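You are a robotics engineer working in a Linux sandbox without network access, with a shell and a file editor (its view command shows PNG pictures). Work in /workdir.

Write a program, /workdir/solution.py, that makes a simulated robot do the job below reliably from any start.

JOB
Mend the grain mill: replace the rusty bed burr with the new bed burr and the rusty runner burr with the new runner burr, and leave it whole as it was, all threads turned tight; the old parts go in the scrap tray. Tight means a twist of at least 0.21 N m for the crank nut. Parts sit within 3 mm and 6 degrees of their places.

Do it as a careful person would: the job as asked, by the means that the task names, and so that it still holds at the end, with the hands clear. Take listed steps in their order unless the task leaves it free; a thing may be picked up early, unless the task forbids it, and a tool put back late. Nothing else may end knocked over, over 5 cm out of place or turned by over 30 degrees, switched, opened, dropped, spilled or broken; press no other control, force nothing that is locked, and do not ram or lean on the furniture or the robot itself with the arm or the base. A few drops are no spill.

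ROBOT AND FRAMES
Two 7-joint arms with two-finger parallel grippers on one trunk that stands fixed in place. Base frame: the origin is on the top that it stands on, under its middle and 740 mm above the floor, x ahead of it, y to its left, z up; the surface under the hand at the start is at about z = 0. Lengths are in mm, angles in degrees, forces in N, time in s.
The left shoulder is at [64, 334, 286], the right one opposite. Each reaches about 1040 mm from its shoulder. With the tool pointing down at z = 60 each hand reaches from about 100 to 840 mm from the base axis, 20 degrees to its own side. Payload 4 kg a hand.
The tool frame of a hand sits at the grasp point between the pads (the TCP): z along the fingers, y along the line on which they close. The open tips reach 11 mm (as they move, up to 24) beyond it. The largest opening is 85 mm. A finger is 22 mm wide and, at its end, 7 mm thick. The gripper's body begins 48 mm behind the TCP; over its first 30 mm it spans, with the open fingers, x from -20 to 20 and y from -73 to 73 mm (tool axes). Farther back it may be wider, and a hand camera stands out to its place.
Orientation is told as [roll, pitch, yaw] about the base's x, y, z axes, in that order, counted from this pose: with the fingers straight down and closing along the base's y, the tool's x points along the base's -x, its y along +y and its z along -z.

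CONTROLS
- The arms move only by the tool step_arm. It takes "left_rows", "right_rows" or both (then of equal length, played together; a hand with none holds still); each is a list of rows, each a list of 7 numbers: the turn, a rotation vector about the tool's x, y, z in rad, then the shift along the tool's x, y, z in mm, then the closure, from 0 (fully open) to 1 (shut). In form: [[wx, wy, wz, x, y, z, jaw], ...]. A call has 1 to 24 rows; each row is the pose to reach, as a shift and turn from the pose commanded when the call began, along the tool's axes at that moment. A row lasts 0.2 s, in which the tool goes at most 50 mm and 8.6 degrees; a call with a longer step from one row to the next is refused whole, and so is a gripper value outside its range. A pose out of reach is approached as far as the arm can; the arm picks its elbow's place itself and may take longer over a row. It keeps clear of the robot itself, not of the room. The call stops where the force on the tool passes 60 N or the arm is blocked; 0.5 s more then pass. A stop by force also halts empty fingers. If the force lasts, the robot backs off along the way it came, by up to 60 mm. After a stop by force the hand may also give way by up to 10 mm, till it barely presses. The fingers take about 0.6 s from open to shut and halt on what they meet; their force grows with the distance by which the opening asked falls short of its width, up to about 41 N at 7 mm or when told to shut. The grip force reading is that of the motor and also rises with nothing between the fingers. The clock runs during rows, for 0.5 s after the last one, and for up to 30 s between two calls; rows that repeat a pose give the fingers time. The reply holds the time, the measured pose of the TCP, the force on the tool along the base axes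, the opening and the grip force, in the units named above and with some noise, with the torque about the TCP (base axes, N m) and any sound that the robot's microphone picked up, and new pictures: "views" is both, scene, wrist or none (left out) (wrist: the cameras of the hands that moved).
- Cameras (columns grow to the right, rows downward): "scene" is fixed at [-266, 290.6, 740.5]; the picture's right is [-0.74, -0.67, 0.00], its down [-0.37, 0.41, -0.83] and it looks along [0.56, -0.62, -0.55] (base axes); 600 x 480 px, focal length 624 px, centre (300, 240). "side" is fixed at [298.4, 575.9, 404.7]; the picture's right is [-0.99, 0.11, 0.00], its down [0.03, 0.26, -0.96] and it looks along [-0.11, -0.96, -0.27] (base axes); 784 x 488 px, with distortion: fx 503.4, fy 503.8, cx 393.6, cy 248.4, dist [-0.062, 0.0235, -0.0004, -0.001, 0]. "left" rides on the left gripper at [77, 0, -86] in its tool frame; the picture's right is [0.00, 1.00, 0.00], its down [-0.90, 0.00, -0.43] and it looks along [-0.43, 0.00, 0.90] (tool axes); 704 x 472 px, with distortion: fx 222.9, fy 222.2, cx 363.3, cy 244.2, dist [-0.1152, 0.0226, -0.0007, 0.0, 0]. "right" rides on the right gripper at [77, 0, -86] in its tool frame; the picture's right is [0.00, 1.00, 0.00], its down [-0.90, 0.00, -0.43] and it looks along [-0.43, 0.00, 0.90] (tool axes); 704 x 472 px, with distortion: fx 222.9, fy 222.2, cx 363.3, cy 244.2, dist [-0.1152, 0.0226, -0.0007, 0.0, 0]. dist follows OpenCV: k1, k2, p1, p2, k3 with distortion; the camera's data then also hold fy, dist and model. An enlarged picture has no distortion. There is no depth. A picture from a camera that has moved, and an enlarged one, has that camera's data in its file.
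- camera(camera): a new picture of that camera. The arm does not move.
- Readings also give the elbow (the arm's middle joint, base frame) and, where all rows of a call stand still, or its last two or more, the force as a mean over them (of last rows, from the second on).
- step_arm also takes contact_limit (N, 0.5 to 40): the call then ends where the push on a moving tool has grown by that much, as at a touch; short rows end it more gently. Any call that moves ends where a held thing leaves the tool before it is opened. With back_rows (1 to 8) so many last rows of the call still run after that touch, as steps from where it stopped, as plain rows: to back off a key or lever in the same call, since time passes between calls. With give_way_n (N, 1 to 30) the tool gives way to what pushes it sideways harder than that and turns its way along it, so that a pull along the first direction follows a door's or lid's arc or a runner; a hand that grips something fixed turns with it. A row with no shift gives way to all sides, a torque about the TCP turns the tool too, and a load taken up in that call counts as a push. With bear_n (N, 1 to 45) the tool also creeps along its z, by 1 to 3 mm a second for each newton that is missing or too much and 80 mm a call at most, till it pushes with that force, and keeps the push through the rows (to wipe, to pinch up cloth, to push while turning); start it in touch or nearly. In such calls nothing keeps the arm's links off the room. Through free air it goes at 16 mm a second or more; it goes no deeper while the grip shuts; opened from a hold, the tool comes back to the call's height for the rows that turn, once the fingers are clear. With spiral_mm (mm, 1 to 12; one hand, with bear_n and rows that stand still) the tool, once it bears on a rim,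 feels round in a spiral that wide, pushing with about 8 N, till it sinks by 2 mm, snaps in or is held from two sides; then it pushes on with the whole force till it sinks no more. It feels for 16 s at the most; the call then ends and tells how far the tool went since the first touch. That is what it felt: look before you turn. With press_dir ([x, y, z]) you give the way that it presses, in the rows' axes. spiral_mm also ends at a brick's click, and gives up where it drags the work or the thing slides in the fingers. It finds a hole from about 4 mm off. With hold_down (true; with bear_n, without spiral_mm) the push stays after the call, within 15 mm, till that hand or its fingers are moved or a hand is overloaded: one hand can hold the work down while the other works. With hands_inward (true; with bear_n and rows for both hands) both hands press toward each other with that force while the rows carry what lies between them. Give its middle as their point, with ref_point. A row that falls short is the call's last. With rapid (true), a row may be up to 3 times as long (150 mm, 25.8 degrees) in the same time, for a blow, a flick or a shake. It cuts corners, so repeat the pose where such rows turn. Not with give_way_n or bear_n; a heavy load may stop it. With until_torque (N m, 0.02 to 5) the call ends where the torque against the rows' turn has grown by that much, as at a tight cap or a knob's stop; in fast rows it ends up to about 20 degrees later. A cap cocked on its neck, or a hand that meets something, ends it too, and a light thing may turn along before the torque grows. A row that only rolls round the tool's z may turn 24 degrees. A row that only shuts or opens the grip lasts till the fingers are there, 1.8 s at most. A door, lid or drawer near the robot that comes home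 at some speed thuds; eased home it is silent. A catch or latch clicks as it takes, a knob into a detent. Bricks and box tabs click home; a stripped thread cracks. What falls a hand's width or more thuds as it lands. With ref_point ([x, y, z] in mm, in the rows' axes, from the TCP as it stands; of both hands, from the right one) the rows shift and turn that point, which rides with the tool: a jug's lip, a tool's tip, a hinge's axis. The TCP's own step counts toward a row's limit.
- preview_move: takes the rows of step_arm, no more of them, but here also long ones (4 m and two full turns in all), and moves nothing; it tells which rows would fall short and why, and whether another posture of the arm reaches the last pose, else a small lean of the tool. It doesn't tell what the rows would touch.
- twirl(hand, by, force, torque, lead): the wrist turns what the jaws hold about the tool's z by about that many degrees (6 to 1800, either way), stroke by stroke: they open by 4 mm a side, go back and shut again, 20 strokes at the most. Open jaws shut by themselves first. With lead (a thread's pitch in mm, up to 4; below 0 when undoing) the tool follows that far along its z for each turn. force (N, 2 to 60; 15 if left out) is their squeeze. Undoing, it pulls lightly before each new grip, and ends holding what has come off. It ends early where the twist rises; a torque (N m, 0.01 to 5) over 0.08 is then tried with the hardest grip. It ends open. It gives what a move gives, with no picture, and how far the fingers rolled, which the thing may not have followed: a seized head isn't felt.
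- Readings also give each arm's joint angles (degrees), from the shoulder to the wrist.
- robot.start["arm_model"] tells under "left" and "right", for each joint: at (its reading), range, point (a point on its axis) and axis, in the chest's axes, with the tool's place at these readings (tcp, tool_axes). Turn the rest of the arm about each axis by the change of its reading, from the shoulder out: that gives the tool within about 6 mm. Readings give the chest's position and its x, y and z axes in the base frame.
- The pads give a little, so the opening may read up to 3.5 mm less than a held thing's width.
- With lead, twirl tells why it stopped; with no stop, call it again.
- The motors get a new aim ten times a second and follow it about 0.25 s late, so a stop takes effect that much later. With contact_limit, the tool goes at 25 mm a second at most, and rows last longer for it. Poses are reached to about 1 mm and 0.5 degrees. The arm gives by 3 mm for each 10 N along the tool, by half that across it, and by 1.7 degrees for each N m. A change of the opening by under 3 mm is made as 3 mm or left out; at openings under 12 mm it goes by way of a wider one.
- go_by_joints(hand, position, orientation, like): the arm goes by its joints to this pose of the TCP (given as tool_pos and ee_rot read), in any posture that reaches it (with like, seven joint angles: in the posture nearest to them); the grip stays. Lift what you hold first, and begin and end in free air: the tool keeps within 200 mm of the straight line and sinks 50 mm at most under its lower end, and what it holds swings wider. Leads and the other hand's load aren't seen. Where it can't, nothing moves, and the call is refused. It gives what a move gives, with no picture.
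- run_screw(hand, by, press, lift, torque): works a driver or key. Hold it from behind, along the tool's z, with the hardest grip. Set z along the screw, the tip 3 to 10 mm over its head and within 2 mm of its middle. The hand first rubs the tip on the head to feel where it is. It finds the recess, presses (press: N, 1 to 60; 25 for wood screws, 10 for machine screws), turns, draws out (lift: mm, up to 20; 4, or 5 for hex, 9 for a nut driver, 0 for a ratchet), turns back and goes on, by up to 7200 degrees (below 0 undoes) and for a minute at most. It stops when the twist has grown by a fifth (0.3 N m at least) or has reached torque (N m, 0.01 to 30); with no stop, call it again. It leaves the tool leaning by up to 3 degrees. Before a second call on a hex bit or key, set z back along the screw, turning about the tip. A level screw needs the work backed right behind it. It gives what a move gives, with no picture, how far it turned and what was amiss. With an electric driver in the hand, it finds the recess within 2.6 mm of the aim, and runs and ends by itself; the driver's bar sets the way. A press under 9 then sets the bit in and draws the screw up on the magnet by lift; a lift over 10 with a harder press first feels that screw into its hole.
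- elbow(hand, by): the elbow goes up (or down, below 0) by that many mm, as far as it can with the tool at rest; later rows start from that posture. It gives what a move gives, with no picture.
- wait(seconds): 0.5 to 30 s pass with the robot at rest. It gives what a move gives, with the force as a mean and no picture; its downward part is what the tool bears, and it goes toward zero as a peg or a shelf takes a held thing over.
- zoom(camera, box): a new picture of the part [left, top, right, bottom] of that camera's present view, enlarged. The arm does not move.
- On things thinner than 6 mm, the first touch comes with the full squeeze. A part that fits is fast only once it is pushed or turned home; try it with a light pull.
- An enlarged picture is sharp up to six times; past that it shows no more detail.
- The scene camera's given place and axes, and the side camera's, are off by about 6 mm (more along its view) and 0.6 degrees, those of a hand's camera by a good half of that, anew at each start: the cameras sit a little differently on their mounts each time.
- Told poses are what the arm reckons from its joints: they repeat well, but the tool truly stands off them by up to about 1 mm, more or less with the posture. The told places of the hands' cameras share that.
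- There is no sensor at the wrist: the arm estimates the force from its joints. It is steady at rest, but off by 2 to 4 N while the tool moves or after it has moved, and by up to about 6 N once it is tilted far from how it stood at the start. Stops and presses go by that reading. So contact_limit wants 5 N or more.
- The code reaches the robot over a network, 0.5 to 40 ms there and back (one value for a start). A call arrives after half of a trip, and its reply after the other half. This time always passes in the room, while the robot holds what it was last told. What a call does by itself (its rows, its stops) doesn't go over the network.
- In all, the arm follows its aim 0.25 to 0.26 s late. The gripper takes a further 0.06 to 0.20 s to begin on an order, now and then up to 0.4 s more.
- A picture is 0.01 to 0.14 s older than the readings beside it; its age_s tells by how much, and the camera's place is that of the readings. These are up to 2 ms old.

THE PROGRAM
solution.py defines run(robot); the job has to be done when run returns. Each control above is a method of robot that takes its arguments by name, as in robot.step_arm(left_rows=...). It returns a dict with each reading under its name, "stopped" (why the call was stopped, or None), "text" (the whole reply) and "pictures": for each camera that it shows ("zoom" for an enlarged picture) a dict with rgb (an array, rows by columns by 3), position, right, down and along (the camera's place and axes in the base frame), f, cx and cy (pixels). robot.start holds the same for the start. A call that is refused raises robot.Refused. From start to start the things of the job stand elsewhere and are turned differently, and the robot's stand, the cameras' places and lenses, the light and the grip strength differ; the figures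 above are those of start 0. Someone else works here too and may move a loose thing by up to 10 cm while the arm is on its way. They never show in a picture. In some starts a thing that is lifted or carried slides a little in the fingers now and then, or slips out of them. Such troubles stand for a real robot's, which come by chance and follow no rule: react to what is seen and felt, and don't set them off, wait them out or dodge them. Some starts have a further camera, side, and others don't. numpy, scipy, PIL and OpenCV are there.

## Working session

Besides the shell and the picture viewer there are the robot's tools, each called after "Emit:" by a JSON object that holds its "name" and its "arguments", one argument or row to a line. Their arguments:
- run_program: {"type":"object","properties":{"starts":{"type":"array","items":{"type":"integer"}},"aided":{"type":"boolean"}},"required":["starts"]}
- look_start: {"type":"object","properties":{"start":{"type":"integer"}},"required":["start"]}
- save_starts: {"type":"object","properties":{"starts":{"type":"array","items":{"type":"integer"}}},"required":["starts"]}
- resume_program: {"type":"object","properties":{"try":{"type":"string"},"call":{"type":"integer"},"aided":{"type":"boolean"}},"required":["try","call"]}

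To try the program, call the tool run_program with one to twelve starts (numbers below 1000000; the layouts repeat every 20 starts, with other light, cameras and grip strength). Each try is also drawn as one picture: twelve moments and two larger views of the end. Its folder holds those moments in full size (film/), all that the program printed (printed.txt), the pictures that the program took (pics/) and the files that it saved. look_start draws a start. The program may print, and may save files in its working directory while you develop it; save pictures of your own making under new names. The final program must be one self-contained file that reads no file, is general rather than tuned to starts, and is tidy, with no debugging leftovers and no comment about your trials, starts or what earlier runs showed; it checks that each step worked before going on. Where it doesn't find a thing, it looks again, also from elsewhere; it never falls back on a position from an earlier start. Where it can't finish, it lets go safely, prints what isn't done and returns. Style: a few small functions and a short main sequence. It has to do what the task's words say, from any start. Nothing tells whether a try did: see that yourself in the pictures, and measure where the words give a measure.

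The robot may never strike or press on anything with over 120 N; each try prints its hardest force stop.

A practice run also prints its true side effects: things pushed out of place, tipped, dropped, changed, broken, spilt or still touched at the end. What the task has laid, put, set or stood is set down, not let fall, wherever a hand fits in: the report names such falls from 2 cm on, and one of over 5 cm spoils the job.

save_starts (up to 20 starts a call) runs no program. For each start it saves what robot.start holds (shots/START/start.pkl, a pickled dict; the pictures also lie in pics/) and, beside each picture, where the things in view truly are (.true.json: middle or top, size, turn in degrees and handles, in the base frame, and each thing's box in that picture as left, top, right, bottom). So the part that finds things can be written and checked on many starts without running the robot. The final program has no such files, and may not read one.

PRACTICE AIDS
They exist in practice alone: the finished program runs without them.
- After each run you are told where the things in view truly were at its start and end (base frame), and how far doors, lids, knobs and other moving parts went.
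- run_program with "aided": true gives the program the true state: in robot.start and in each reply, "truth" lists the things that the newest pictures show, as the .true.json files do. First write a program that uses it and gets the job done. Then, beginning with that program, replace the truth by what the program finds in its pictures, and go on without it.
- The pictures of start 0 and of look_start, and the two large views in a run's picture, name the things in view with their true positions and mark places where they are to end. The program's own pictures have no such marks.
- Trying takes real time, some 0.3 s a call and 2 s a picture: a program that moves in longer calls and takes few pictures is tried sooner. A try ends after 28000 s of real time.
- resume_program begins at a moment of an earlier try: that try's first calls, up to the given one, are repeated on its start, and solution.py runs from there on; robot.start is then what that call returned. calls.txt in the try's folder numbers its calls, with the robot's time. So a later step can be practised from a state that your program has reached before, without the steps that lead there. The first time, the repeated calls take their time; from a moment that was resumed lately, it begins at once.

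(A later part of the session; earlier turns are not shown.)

Emit:
{"name": "run_program", "arguments": {
  "starts": [106,108,104,105,117,113,103,102,109,112,111,107],
  "aided": true
}}

```text
start 106: the program ran to its end; ended at 333 s after 169 calls; force stops 0; side effects: none; picture: runs/012_start106/film.png
truly, at the start (base frame, mm): new bed burr middle [43.0, -205.0, 6.0], turned -35.0 degrees; new runner burr middle [234.0, -192.0, 34.0], turned -39.0 degrees; mill hopper middle [140.0, -80.0, 120.0], turned -90.0 degrees; mill crank middle [140.0, -121.0, 182.0], turned -90.0 degrees; crank nut middle [140.0, -80.0, 181.0], turned -90.0 degrees; rusty runner burr middle [140.0, -80.0, 138.0], turned -90.0 degrees; scrap tray top [180.0, -370.0, 4.0], turned -90.0 degrees; mill leaflet middle [426.0, -17.0, 133.0], turned -88.0 degrees; scrap tray middle [180.0, -370.0, 11.0], turned -90.0 degrees
truly, at the end (base frame, mm): new bed burr middle [43.0, -205.0, 6.0], turned -35.0 degrees; new runner burr middle [234.0, -192.0, 34.0], turned -39.0 degrees; mill hopper middle [351.0, 280.0, 39.0], turned -61.0 degrees; mill crank middle [440.0, 339.0, 20.0], turned 81.0 degrees; crank nut middle [229.0, 70.0, 8.0], turned -128.0 degrees; rusty bed burr middle [186.0, -330.0, 10.0], turned -60.0 degrees; rusty runner burr middle [186.0, -401.0, 38.0], turned -61.0 degrees; scrap tray top [180.0, -370.0, 4.0], turned -90.0 degrees; stoneware mug middle [270.0, 380.0, 46.0], turned 166.0 degrees
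the new bed burr is out of reach; not done: mount new bed burr, mount new runner burr, mount hopper, mount crank, mount crank nut
t 331.6

start 108: the program ran to its end; ended at 323 s after 160 calls; force stops 0; side effects: none; picture: runs/012_start108/film.png
truly, at the start (base frame, mm): new bed burr middle [69.0, 142.0, 6.0], turned 174.0 degrees; new runner burr middle [262.0, 114.0, 34.0], turned 20.0 degrees; mill hopper middle [140.0, -30.0, 120.0], turned -90.0 degrees; mill crank middle [140.0, -71.0, 182.0], turned -90.0 degrees; crank nut middle [140.0, -30.0, 181.0], turned -90.0 degrees; rusty runner burr middle [140.0, -30.0, 138.0], turned -90.0 degrees; scrap tray top [180.0, -320.0, 4.0], turned -90.0 degrees; mill leaflet middle [425.0, -139.0, 133.0], turned -88.0 degrees; scrap tray middle [180.0, -320.0, 11.0], turned -90.0 degrees
truly, at the end (base frame, mm): new bed burr middle [69.0, 142.0, 6.0], turned 174.0 degrees; new runner burr middle [262.0, 114.0, 34.0], turned 20.0 degrees; mill hopper middle [170.0, -170.0, 39.0], turned -161.0 degrees; mill crank middle [411.0, 308.0, 20.0], turned 38.0 degrees; crank nut middle [381.0, 189.0, 8.0], turned -94.0 degrees; rusty bed burr middle [201.0, -281.0, 10.0], turned -120.0 degrees; rusty runner burr middle [185.0, -352.0, 38.0], turned -94.0 degrees; scrap tray top [180.0, -320.0, 4.0], turned -90.0 degrees; stoneware mug middle [270.0, 430.0, 46.0], turned 166.0 degrees
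the new bed burr is out of reach; not done: mount new bed burr, mount new runner burr, mount hopper, mount crank, mount crank nut
t 322.0

start 104: the program ran to its end; ended at 479 s after 245 calls; force stops 0; side effects: none; picture: runs/012_start104/film.png
truly, at the start (base frame, mm): new bed burr middle [9.0, -130.0, 6.0], turned 57.0 degrees; new runner burr middle [237.0, 37.0, 34.0], turned 92.0 degrees; mill hopper middle [190.0, -130.0, 120.0], turned -90.0 degrees; mill crank middle [190.0, -171.0, 182.0], turned -90.0 degrees; crank nut middle [190.0, -130.0, 181.0], turned -90.0 degrees; rusty runner burr middle [190.0, -130.0, 138.0], turned -90.0 degrees; scrap tray top [230.0, -420.0, 4.0], turned -90.0 degrees; mill leaflet middle [469.0, -257.0, 133.0], turned -88.0 degrees
truly, at the end (base frame, mm): new bed burr middle [9.0, -130.0, 6.0], turned 57.0 degrees; new runner burr middle [237.0, 37.0, 34.0], turned 92.0 degrees; mill hopper middle [261.0, -261.0, 39.0], turned -100.0 degrees; mill crank middle [441.0, 100.0, 20.0], turned -60.0 degrees; crank nut middle [349.0, 40.0, 8.0], turned -87.0 degrees; rusty bed burr middle [561.0, 130.0, 6.0], turned -59.0 degrees; rusty runner burr middle [231.0, -448.0, 38.0], turned -61.0 degrees; scrap tray top [230.0, -420.0, 4.0], turned -90.0 degrees; votive candle middle [320.0, 150.0, 20.0], turned 101.0 degrees; stoneware mug middle [320.0, 330.0, 46.0], turned 166.0 degrees; mill leaflet middle [469.0, -257.0, 133.0], turned -88.0 degrees
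the rusty bed burr slipped out of the fingers
the rusty bed burr cannot be taken as it must; not done: scrap rusty bed burr, mount new bed burr, mount new runner burr, mount hopper, mount crank, mount crank nut
t 475.4

start 105: the program ran to its end; ended at 431 s after 210 calls; force stops 0; side effects: none; picture: runs/012_start105/film.png
truly, at the start (base frame, mm): new bed burr middle [214.0, -25.0, 6.0], turned -20.0 degrees; new runner burr middle [33.0, -121.0, 34.0], turned 72.0 degrees; mill hopper middle [190.0, -180.0, 120.0], turned -90.0 degrees; mill crank middle [190.0, -221.0, 182.0], turned -90.0 degrees; crank nut middle [190.0, -180.0, 181.0], turned -90.0 degrees; rusty runner burr middle [190.0, -180.0, 138.0], turned -90.0 degrees; scrap tray top [230.0, -470.0, 4.0], turned -90.0 degrees; mill leaflet middle [479.0, -185.0, 133.0], turned -92.0 degrees; votive candle middle [320.0, 100.0, 20.0], turned 101.0 degrees; scrap tray middle [230.0, -470.0, 11.0], turned -90.0 degrees
truly, at the end (base frame, mm): new bed burr middle [190.0, -180.0, 98.0], turned -90.0 degrees; new runner burr middle [88.0, -103.0, 41.0], turned 115.0 degrees; mill hopper middle [230.0, 69.0, 39.0], turned -21.0 degrees; mill crank middle [440.0, 159.0, 20.0], turned -20.0 degrees; crank nut middle [290.0, 11.0, 8.0], turned -71.0 degrees; rusty bed burr middle [230.0, -414.0, 10.0], turned -90.0 degrees; rusty runner burr middle [230.0, -503.0, 38.0], turned -89.0 degrees; scrap tray top [230.0, -470.0, 4.0], turned -90.0 degrees; votive candle middle [320.0, 100.0, 20.0], turned 101.0 degrees; stoneware mug middle [320.0, 280.0, 46.0], turned 166.0 degrees; mill leaflet middle [479.0, -185.0, 133.0], turned -92.0 degrees
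the new runner burr slipped out of the fingers
the new runner burr was not found; not done: mount new runner burr, mount hopper, mount crank, mount crank nut
t 423.2

start 117: the program ran to its end; ended at 665 s after 308 calls; force stops 0; side effects: none; picture: runs/012_start117/film.png
truly, at the start (base frame, mm): new bed burr middle [207.0, 81.0, 6.0], turned -47.0 degrees; new runner burr middle [103.0, -22.0, 34.0], turned 38.0 degrees; mill hopper middle [240.0, -130.0, 120.0], turned -90.0 degrees; mill crank middle [240.0, -171.0, 182.0], turned -90.0 degrees; crank nut middle [240.0, -130.0, 181.0], turned -90.0 degrees; rusty runner burr middle [240.0, -130.0, 138.0], turned -90.0 degrees; scrap tray top [280.0, -420.0, 4.0], turned -90.0 degrees; mill leaflet middle [525.0, -231.0, 133.0], turned -94.0 degrees; votive candle middle [370.0, 150.0, 20.0], turned 101.0 degrees
truly, at the end (base frame, mm): new bed burr middle [240.0, -130.0, 98.0], turned -92.0 degrees; new runner burr middle [240.0, -129.0, 138.0], turned 90.0 degrees; mill hopper middle [239.0, -130.0, 120.0], turned -91.0 degrees; mill crank middle [239.0, -170.0, 182.0], turned -91.0 degrees; crank nut middle [240.0, -130.0, 181.0], turned -147.0 degrees; rusty bed burr middle [280.0, -380.0, 10.0], turned -121.0 degrees; rusty runner burr middle [280.0, -452.0, 38.0], turned -125.0 degrees; scrap tray top [280.0, -420.0, 4.0], turned -90.0 degrees; mill leaflet middle [525.0, -231.0, 133.0], turned -94.0 degrees; votive candle middle [370.0, 150.0, 20.0], turned 101.0 degrees; scrap tray middle [280.0, -420.0, 11.0], turned -90.0 degrees
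the mill is mended
t 664.8

start 113: the program ran to its end; ended at 630 s after 304 calls; force stops 0; side effects: none; picture: runs/012_start113/film.png
truly, at the start (base frame, mm): new bed burr middle [106.0, 87.0, 6.0], turned -92.0 degrees; new runner burr middle [274.0, 69.0, 34.0], turned -26.0 degrees; mill hopper middle [190.0, -80.0, 120.0], turned -90.0 degrees; mill crank middle [190.0, -121.0, 182.0], turned -90.0 degrees; crank nut middle [190.0, -80.0, 181.0], turned -90.0 degrees; rusty runner burr middle [190.0, -80.0, 138.0], turned -90.0 degrees; scrap tray top [230.0, -370.0, 4.0], turned -90.0 degrees; mill leaflet middle [505.0, 44.0, 133.0], turned -88.0 degrees
truly, at the end (base frame, mm): new bed burr middle [190.0, -80.0, 98.0], turned 1.0 degrees; new runner burr middle [190.0, -79.0, 138.0], turned -2.0 degrees; mill hopper middle [190.0, -80.0, 120.0], turned -90.0 degrees; mill crank middle [188.0, -120.0, 182.0], turned -93.0 degrees; crank nut middle [190.0, -80.0, 181.0], turned -154.0 degrees; rusty bed burr middle [231.0, -326.0, 10.0], turned -60.0 degrees; rusty runner burr middle [230.0, -398.0, 38.0], turned -122.0 degrees; scrap tray top [230.0, -370.0, 4.0], turned -90.0 degrees; votive candle middle [320.0, 200.0, 20.0], turned 101.0 degrees; mill leaflet middle [505.0, 44.0, 133.0], turned -88.0 degrees; scrap tray middle [230.0, -370.0, 11.0], turned -90.0 degrees
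the mill is mended
t 629.9

start 103: the program ran to its end; ended at 664 s after 345 calls; force stops 0; side effects: none; picture: runs/012_start103/film.png
truly, at the start (base frame, mm): new bed burr middle [152.0, 208.0, 6.0], turned -58.0 degrees; new runner burr middle [320.0, 261.0, 34.0], turned 21.0 degrees; mill hopper middle [340.0, 70.0, 120.0], turned -90.0 degrees; mill crank middle [340.0, 29.0, 182.0], turned -90.0 degrees; crank nut middle [340.0, 70.0, 181.0], turned -90.0 degrees; rusty runner burr middle [340.0, 70.0, 138.0], turned -90.0 degrees; scrap tray top [380.0, -220.0, 4.0], turned -90.0 degrees; mill leaflet middle [579.0, -13.0, 133.0], turned -86.0 degrees; scrap tray middle [380.0, -220.0, 11.0], turned -90.0 degrees
truly, at the end (base frame, mm): new runner burr middle [340.0, 71.0, 138.0], turned 2.0 degrees; mill hopper middle [340.0, 70.0, 120.0], turned -172.0 degrees; mill crank middle [341.0, 30.0, 182.0], turned -89.0 degrees; crank nut middle [340.0, 70.0, 181.0], turned -155.0 degrees; rusty bed burr middle [380.0, -177.0, 10.0], turned -90.0 degrees; scrap tray top [380.0, -220.0, 4.0], turned -90.0 degrees; mill leaflet middle [578.0, -25.0, 133.0], turned -87.0 degrees; votive candle middle [470.0, 350.0, 20.0], turned 101.0 degrees; scrap tray middle [380.0, -220.0, 11.0], turned -90.0 degrees
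the new bed burr slipped out of the fingers
the hopper slipped out of the fingers
the mill is mended
t 664.2

start 102: the program ran to its end; ended at 614 s after 304 calls; force stops 0; side effects: none; picture: runs/012_start102/film.png
truly, at the start (base frame, mm): new bed burr middle [104.0, -111.0, 6.0], turned -122.0 degrees; new runner burr middle [355.0, -53.0, 34.0], turned -69.0 degrees; mill hopper middle [240.0, -180.0, 120.0], turned -90.0 degrees; mill crank middle [240.0, -221.0, 182.0], turned -90.0 degrees; crank nut middle [240.0, -180.0, 181.0], turned -90.0 degrees; rusty runner burr middle [240.0, -180.0, 138.0], turned -90.0 degrees; scrap tray top [280.0, -470.0, 4.0], turned -90.0 degrees; mill leaflet middle [542.0, -248.0, 133.0], turned -90.0 degrees; scrap tray middle [280.0, -470.0, 11.0], turned -90.0 degrees
truly, at the end (base frame, mm): new runner burr middle [240.0, -179.0, 138.0], turned -90.0 degrees; mill hopper middle [241.0, -180.0, 120.0], turned -90.0 degrees; mill crank middle [240.0, -220.0, 182.0], turned -90.0 degrees; crank nut middle [240.0, -180.0, 181.0], turned -173.0 degrees; rusty bed burr middle [280.0, -412.0, 10.0], turned -121.0 degrees; rusty runner burr middle [281.0, -498.0, 38.0], turned -95.0 degrees; scrap tray top [280.0, -470.0, 4.0], turned -90.0 degrees; votive candle middle [370.0, 100.0, 20.0], turned 101.0 degrees; mill leaflet middle [542.0, -248.0, 133.0], turned -90.0 degrees; scrap tray middle [280.0, -470.0, 11.0], turned -90.0 degrees
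the mill is mended
t 613.7

start 109: the program ran to its end; ended at 221 s after 123 calls; force stops 0; side effects: none; picture: runs/012_start109/film.png
truly, at the start (base frame, mm): new bed burr middle [156.0, 249.0, 6.0], turned 57.0 degrees; new runner burr middle [292.0, 77.0, 34.0], turned 176.0 degrees; mill hopper middle [240.0, -80.0, 120.0], turned -90.0 degrees; mill crank middle [240.0, -121.0, 182.0], turned -90.0 degrees; crank nut middle [240.0, -80.0, 181.0], turned -90.0 degrees; rusty runner burr middle [240.0, -80.0, 138.0], turned -90.0 degrees; scrap tray top [280.0, -370.0, 4.0], turned -90.0 degrees; mill leaflet middle [462.0, -72.0, 133.0], turned -90.0 degrees; scrap tray middle [280.0, -370.0, 11.0], turned -90.0 degrees
truly, at the end (base frame, mm): new bed burr middle [156.0, 249.0, 6.0], turned 57.0 degrees; new runner burr middle [292.0, 77.0, 34.0], turned 176.0 degrees; mill hopper middle [240.0, -80.0, 120.0], turned -90.0 degrees; mill crank middle [240.0, -122.0, 180.0], turned -90.0 degrees; crank nut middle [271.0, -23.0, 89.0], turned -162.0 degrees; rusty runner burr middle [240.0, -80.0, 138.0], turned -90.0 degrees; scrap tray top [280.0, -370.0, 4.0], turned -90.0 degrees; mill leaflet middle [462.0, -72.0, 133.0], turned -90.0 degrees; votive candle middle [370.0, 200.0, 20.0], turned 101.0 degrees; stoneware mug middle [370.0, 380.0, 46.0], turned 166.0 degrees
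the crank nut slipped out of the fingers
the crank nut is not on the spindle
the crank nut was not found; not done: unscrew crank nut, take_off crank nut, take_off crank, take_off hopper, scrap rusty runner burr, scrap rusty bed burr, mount new bed burr, mount new runner burr, mount hopper, mount crank, mount crank nut
t 220.2

start 112: the program ran to its end; ended at 585 s after 287 calls; force stops 0; side effects: none; picture: runs/012_start112/film.png
truly, at the start (base frame, mm): new bed burr middle [154.0, 90.0, 6.0], turned 110.0 degrees; new runner burr middle [373.0, 27.0, 34.0], turned 127.0 degrees; mill hopper middle [290.0, -130.0, 120.0], turned -90.0 degrees; mill crank middle [290.0, -171.0, 182.0], turned -90.0 degrees; crank nut middle [290.0, -130.0, 181.0], turned -90.0 degrees; rusty runner burr middle [290.0, -130.0, 138.0], turned -90.0 degrees; scrap tray top [330.0, -420.0, 4.0], turned -90.0 degrees; mill leaflet middle [557.0, -136.0, 133.0], turned -82.0 degrees; votive candle middle [420.0, 150.0, 20.0], turned 101.0 degrees; scrap tray middle [330.0, -420.0, 11.0], turned -90.0 degrees
truly, at the end (base frame, mm): new bed burr middle [290.0, -130.0, 98.0], turned -179.0 degrees; new runner burr middle [290.0, -129.0, 138.0], turned 95.0 degrees; mill hopper middle [290.0, -129.0, 120.0], turned -90.0 degrees; mill crank middle [292.0, -170.0, 182.0], turned -86.0 degrees; crank nut middle [290.0, -130.0, 181.0], turned -162.0 degrees; rusty bed burr middle [335.0, -362.0, 10.0], turned -120.0 degrees; rusty runner burr middle [336.0, -450.0, 38.0], turned -116.0 degrees; scrap tray top [330.0, -420.0, 4.0], turned -90.0 degrees; mill leaflet middle [557.0, -136.0, 133.0], turned -82.0 degrees; votive candle middle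 [420.0, 150.0, 20.0], turned 101.0 degrees; scrap tray middle [330.0, -420.0, 11.0], turned -90.0 degrees
the mill is mended
t 585.0

start 111: the program ran to its end; ended at 688 s after 319 calls; force stops 0; side effects: none; picture: runs/012_start111/film.png
truly, at the start (base frame, mm): new bed burr middle [163.0, 293.0, 6.0], turned -118.0 degrees; new runner burr middle [409.0, 211.0, 34.0], turned 39.0 degrees; mill hopper middle [340.0, 70.0, 120.0], turned -90.0 degrees; mill crank middle [340.0, 29.0, 182.0], turned -90.0 degrees; crank nut middle [340.0, 70.0, 181.0], turned -90.0 degrees; rusty runner burr middle [340.0, 70.0, 138.0], turned -90.0 degrees; scrap tray top [380.0, -220.0, 4.0], turned -90.0 degrees; scrap tray middle [380.0, -220.0, 11.0], turned -90.0 degrees; mill leaflet middle [607.0, -46.0, 133.0], turned -99.0 degrees
truly, at the end (base frame, mm): new bed burr middle [340.0, 70.0, 98.0], turned 90.0 degrees; new runner burr middle [340.0, 71.0, 138.0], turned 91.0 degrees; mill hopper middle [340.0, 69.0, 120.0], turned -91.0 degrees; mill crank middle [341.0, 30.0, 182.0], turned -89.0 degrees; crank nut middle [340.0, 70.0, 181.0], turned 165.0 degrees; rusty bed burr middle [380.0, -180.0, 10.0], turned -90.0 degrees; rusty runner burr middle [379.0, -251.0, 38.0], turned -150.0 degrees; mill leaflet middle [607.0, -46.0, 133.0], turned -99.0 degrees; votive candle middle [470.0, 350.0, 20.0], turned 101.0 degrees; scrap tray middle [380.0, -220.0, 11.0], turned -90.0 degrees
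the mill is mended
t 687.9

start 107: the program ran to its end; ended at 622 s after 300 calls; force stops 0; side effects: none; picture: runs/012_start107/film.png
truly, at the start (base frame, mm): new bed burr middle [209.0, 154.0, 6.0], turned -74.0 degrees; new runner burr middle [363.0, -14.0, 34.0], turned -140.0 degrees; mill hopper middle [240.0, -130.0, 120.0], turned -90.0 degrees; mill crank middle [240.0, -171.0, 182.0], turned -90.0 degrees; crank nut middle [240.0, -130.0, 181.0], turned -90.0 degrees; rusty runner burr middle [240.0, -130.0, 138.0], turned -90.0 degrees; scrap tray top [280.0, -420.0, 4.0], turned -90.0 degrees; scrap tray middle [280.0, -420.0, 11.0], turned -90.0 degrees; mill leaflet middle [564.0, -152.0, 133.0], turned -90.0 degrees
truly, at the end (base frame, mm): new bed burr middle [240.0, -130.0, 98.0], turned 0.0 degrees; new runner burr middle [240.0, -129.0, 138.0], turned 180.0 degrees; mill hopper middle [241.0, -130.0, 120.0], turned -91.0 degrees; mill crank middle [239.0, -170.0, 182.0], turned -91.0 degrees; crank nut middle [240.0, -130.0, 181.0], turned -147.0 degrees; rusty bed burr middle [280.0, -379.0, 10.0], turned -121.0 degrees; rusty runner burr middle [280.0, -451.0, 38.0], turned -124.0 degrees; scrap tray top [280.0, -420.0, 4.0], turned -90.0 degrees; votive candle middle [370.0, 150.0, 20.0], turned 101.0 degrees; mill leaflet middle [564.0, -152.0, 133.0], turned -90.0 degrees; scrap tray middle [280.0, -420.0, 11.0], turned -90.0 degrees
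the mill is mended
t 622.1
```

```bash
cd /workdir
cp -r src tmp/src_v2; for s in 102 107 111 117; do tail -3 runs/012_start$s/log.txt | grep -o "^  #[0-9]* \[[0-9]*\] t[0-9.]*"; done; ls runs/012_start105 | grep -v "^[os][0-9]"; ls runs/012_start105/pics | wc -l; du -sh runs/012_start105; df -h /workdir | tail -1
```

```text
  #302 [2776] t613.7
  #298 [2871] t622.1
  #316 [3162] t685.6
  #317 [3170] t687.9
  #305 [2987] t663.4
  #306 [2991] t664.8
bare.png
calls.txt
film
film.png
log.txt
pics
printed.txt
solution.py
state_mount_new_bed_burr.pkl
state_mount_new_runner_burr.pkl
state_scrap_rusty_bed_burr.pkl
state_scrap_rusty_runner_burr.pkl
state_take_off_crank.pkl
state_take_off_crank_nut.pkl
state_take_off_hopper.pkl
state_unscrew_crank_nut.pkl
146
46M	runs/012_start105
/dev/vda        252G  2.1G   80G   3% /
```

```bash
cd /workdir; for s in 103 104 105 109; do echo "=== $s"; grep -n -B7 -A1 "^LOST" runs/012_start$s/log.txt | grep -v "pic #" | sed 's/; the commanded pose is now the measured one//; s/, /,/g' | cut -c1-250; grep DROPPED runs/012_start$s/log.txt | cut -c1-250; done
```

```text
=== 103
242-  #162 [1644] t346.4 l step_ 18  p [644.2,313.7,103.2] r [-0.2,27.1,161.3] F [-0.8,-0.3,-2.0] Tz 0.12 w 74.1 gf 0.0 q [-4,36,-1,103,-33,16,52]  
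243-sight new bed burr 0.67 (649.2 310.3 0.0 y160.7 l0.0) TRUE (650.0 310.0 0.0 y70 l0)
245-  #164 [1661] t350.3 l step_ 1  p [643.3,312.5,104.3] r [0.1,26.7,160.6] F [-0.4,-1.2,-2.0] Tz 0.26 w 74.1 gf 0.1 q [-5,36,-1,103,-32,17,52]  
246-  #165 [1675] t354.2 l step_ 17 contact_limit=8 p [643.4,312.1,23.5] r [0.1,27.4,160.5] F [-1.5,-2.3,-0.9] Tz 0.42 w 74.1 gf 0.0 q [-12,47,-13,105,-33,3,58]  
247-  #166 [1680] t355.5 l step_ 2  p [643.1,312.1,23.3] r [0.1,27.3,160.5] F [-1.7,-2.0,-0.8] Tz 0.44 w 58.1 gf 34.2 q [-12,47,-13,105,-33,3,58]  
248-  #167 [1685] t356.7 l step_ 2  p [643.4,311.7,53.4] r [0.1,27.3,160.5] F [-1.6,-1.0,-1.5] Tz 0.19 w 48.0 gf 0.0 q [-10,43,-9,105,-33,8,56] stopped in row 2 (left hand): the held thing left the tool; the commanded pose is now the  
249:LOST the new bed burr slipped out of the fingers
250-  #168 [1689] t358.0 l step_ 2  p [643.3,311.7,53.3] r [0.1,27.3,160.5] F [-1.6,-1.1,-1.5] Tz 0.18 w 74.1 gf 0.1 q [-10,43,-9,105,-33,8,56]  
--
332-  #223 [2108] t454.7 l step_ 9  p [410.0,220.2,156.8] r [0.3,-0.1,130.3] F [-0.9,0.2,0.3] Tz 0.17 w 73.3 gf 0.1 q [20,19,4,114,-2,46,35]  
333-sight hopper 0.56 (410.1 219.8 0.0 y-80.0 l0.0) TRUE (411.0 219.0 0.5 y-81 l0)
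335-  #225 [2113] t455.7 l step_ 1  p [409.8,219.6,158.3] r [0.1,-0.1,129.8] F [-0.7,-0.3,0.3] Tz 0.11 w 73.3 gf 0.0 q [20,19,4,114,-2,47,35]  
336-  #226 [2124] t459.6 l step_ 17 contact_limit=8 p [410.1,219.9,77.5] r [-0.1,0.0,129.8] F [-2.5,-0.6,-1.0] Tz 0.15 w 73.3 gf 0.1 q [20,28,4,119,-4,31,37]  
337-  #227 [2130] t460.9 l step_ 2  p [410.0,219.6,78.8] r [-0.2,0.1,129.8] F [-2.4,-1.5,1.1] Tz 0.09 w 56.9 gf 34.5 q [21,28,4,119,-4,31,37]  
338-  #228 [2134] t462.0 l step_ 2  p [410.2,219.0,108.3] r [-0.2,0.1,129.8] F [-1.0,0.2,-0.9] Tz 0.07 w 47.2 gf 0.1 q [21,24,5,118,-3,37,36] stopped in row 2 (left hand): the held thing left the tool; the commanded pose is now the  
339:LOST the hopper slipped out of the fingers
340-  #229 [2138] t463.3 l step_ 2  p [410.2,219.0,108.3] r [-0.2,0.1,129.8] F [-1.1,0.1,-0.8] Tz 0.07 w 73.3 gf 0.1 q [21,24,5,118,-3,37,36]  
DROPPED new bed burr {'name': 'new bed burr', 'centre': [651.0, 306.0, 6.0], 'size': [58.0, 58.0, 12.0], 'yaw': 70.0, 'tilt': 0, 'foot_top_z': [0.0, 12.0]}
DROPPED hopper {'name': 'mill hopper', 'centre': [411.0, 219.0, 39.0], 'size': [78.0, 78.0, 77.0], 'yaw': -83.0, 'tilt': 0, 'foot_top_z': [0.0, 77.0]}
=== 104
241-  #163 [1719] t351.8 l step_ 1  p [559.5,128.9,100.9] r [0.4,0.2,180.0] F [1.0,-0.2,-0.9] Tz 0.12 w 73.9 gf 0.1 q [37,44,27,84,-23,56,-3]  
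242-  #164 [1732] t355.6 l step_ 16 contact_limit=8 p [559.5,130.1,20.6] r [-0.1,0.0,179.5] F [0.9,0.0,0.5] Tz 0.07 w 73.9 gf 0.1 q [36,51,25,87,-27,47,0]  
243-  #165 [1737] t356.7 l step_ 2  p [560.1,129.9,20.7] r [-0.1,0.0,179.5] F [-0.2,0.0,0.5] Tz 0.04 w 57.9 gf 32.2 q [36,51,25,87,-27,47,0]  
244-  #166 [1741] t357.6 l step_ 2  p [559.6,129.5,50.5] r [-0.1,0.0,179.5] F [0.8,-1.4,-3.2] Tz 0.04 w 57.9 gf 31.3 q [37,48,26,86,-25,50,-1]  
245-travel room 20 via []
246-  #167 [1749] t359.2 l step_ 4  p [517.4,130.3,131.1] r [-0.4,0.3,180.0] F [0.6,-0.1,-1.2] Tz 0.09 w 48.0 gf 0.1 q [43,38,31,91,-21,56,-4] stopped in row 4 (left hand): the held thing left the tool; the commanded pose is now the  
247:LOST the rusty bed burr slipped out of the fingers
248-  #168 [1753] t360.6 l step_ 2  p [517.2,130.2,131.4] r [-0.4,0.3,179.9] F [1.6,-1.4,-1.8] Tz 0.11 w 73.9 gf 0.1 q [43,38,31,91,-21,56,-5]  
DROPPED rusty bed burr {'name': 'rusty bed burr', 'centre': [532.0, 130.0, 6.0], 'size': [58.0, 58.0, 12.0], 'yaw': -30.0, 'tilt': 0, 'foot_top_z': [0.0, 12.0]}
=== 105
249-  #166 [1995] t355.8 l step_ 1  p [39.1,-118.4,133.6] r [0.0,20.0,6.6] F [0.4,1.7,1.1] Tz -0.01 w 36.1 gf 0.2 q [54,37,-37,102,2,45,86]  
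250-  #167 [2009] t359.5 l step_ 16 contact_limit=8 p [40.1,-118.2,53.5] r [0.0,20.1,6.6] F [1.4,1.4,1.6] Tz -0.12 w 36.1 gf 0.0 q [56,46,-34,105,6,34,86]  
251-  #168 [2016] t360.8 l step_ 2  p [40.2,-118.1,53.5] r [-0.1,20.0,6.6] F [0.0,1.7,1.1] Tz -0.07 w 20.7 gf 42.5 q [56,45,-34,105,6,34,86]  
252-  #169 [2020] t361.7 l step_ 2  p [40.4,-118.4,84.5] r [-0.1,20.1,6.6] F [-0.6,2.1,0.1] Tz -0.12 w 18.8 gf 1.7 q [55,42,-34,104,4,38,86]  
253-travel room 20 via [174,273]
254-  #170 [2031] t364.0 l step_ 22  p [70.0,-126.6,199.3] r [0.1,19.9,35.3] F [0.4,2.5,1.0] Tz -0.15 w 9.5 gf 0.1 q [52,25,-33,104,-5,45,66] stopped in row 10 (left hand): the held thing left the tool; the commanded pose is now the heard: thud
255:LOST the new runner burr slipped out of the fingers
256-  #171 [2035] t365.3 l step_ 2  p [70.1,-126.5,199.1] r [0.1,19.9,35.3] F [0.7,2.1,1.1] Tz -0.18 w 35.6 gf 0.1 q [52,25,-33,104,-5,45,66]  
DROPPED new runner burr {'name': 'new runner burr', 'centre': [88.0, -103.0, 41.0], 'size': [58.0, 58.0, 68.0], 'yaw': 115.0, 'tilt': 18, 'foot_top_z': [-4.0, 86.0]}
=== 109
86-  #64 [854] t171.4 l step_ 9  p [240.7,-79.2,208.3] r [0.0,0.3,13.9] F [-0.8,-0.7,-0.7] Tz -0.02 w 39.1 gf 0.0 q [24,45,-75,93,45,77,59]  
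87-  #65 [859] t172.6 l step_ 2  p [241.1,-79.8,208.5] r [-0.2,0.2,13.8] F [1.1,-2.1,-0.6] Tz -0.01 w 28.9 gf 31.1 q [24,45,-75,93,45,76,59]  
88-  #66 [876] t175.7 l step_ 9  p [239.7,-80.4,209.3] r [-0.1,-0.1,-146.2] F [-0.7,-2.8,-0.2] Tz 0.09 w 28.9 gf 32.3 q [111,43,80,96,-44,78,-57]  
89-rise 7.50
90-  #67 [882] t176.8 l step_ 3  p [239.7,-79.9,213.0] r [0.0,-0.2,-146.2] F [-1.7,-2.4,-3.1] Tz 0.07 w 28.9 gf 31.9 q [111,43,80,95,-43,79,-58]  
91-pull -2.9
92-  #68 [887] t177.6 l step_ 1  p [240.7,-79.0,226.6] r [0.0,0.0,-146.2] F [-1.1,0.2,-0.7] Tz -0.03 w 20.1 gf 0.1 q [111,42,81,94,-42,80,-59]  
93:LOST the crank nut slipped out of the fingers
94-  #69 [893] t178.7 l step_ 2  p [240.7,-79.0,226.5] r [0.0,0.0,-146.2] F [-1.0,0.2,-0.5] Tz 0.0 w 45.2 gf 0.1 q [111,42,81,94,-42,80,-59]  
--
112-travel room 20 via []
113-  #84 [956] t190.8 l step_ 14  p [240.4,-78.4,236.6] r [0.0,-0.2,13.6] F [-1.3,0.1,0.1] Tz 0.02 w 45.2 gf 0.0 q [68,22,2,92,-1,65,101]  
114-  #85 [965] t192.9 l step_ 8 contact_limit=8 p [240.6,-79.3,201.3] r [0.0,-0.2,13.7] F [-0.8,-0.2,1.2] Tz 0.19 w 45.2 gf 0.1 q [67,24,2,95,0,59,101]  
115-  #86 [970] t194.3 l step_ 2  p [240.6,-79.7,201.6] r [0.0,-0.2,13.7] F [-1.2,-0.4,0.5] Tz 0.18 w 19.0 gf 0.0 q [67,24,2,95,0,59,101]  
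116-  #87 [975] t195.4 l step_ 2  p [240.6,-79.6,201.6] r [0.0,-0.2,13.7] F [-1.2,-0.3,0.6] Tz 0.19 w 45.2 gf 0.0 q [67,24,2,95,0,59,101]  
117-  #88 [978] t196.3 l step_ 2  p [240.4,-79.8,237.6] r [-0.1,-0.2,13.7] F [-0.8,-0.8,-1.2] Tz -0.01 w 45.2 gf 0.0 q [69,22,4,91,-1,65,101]  
118:LOST the crank nut is not on the spindle
119-  #89 [982] t197.3 l step_ 2  p [240.7,-79.5,237.0] r [0.0,-0.2,13.7] F [-0.9,-0.7,-0.8] Tz -0.01 w 45.2 gf 0.1 q [69,22,4,91,-1,65,101]  
DROPPED crank nut {'name': 'crank nut', 'centre': [271.0, -23.0, 89.0], 'size': [29.0, 29.0, 15.0], 'yaw': -162.0, 'tilt': 0, 'foot_top_z': [81.0, 96.0]}
DROPPED crank nut {'name': 'crank nut', 'centre': [271.0, -23.0, 89.0], 'size': [29.0, 29.0, 15.0], 'yaw': -162.0, 'tilt': 0, 'foot_top_z': [81.0, 96.0]}
```

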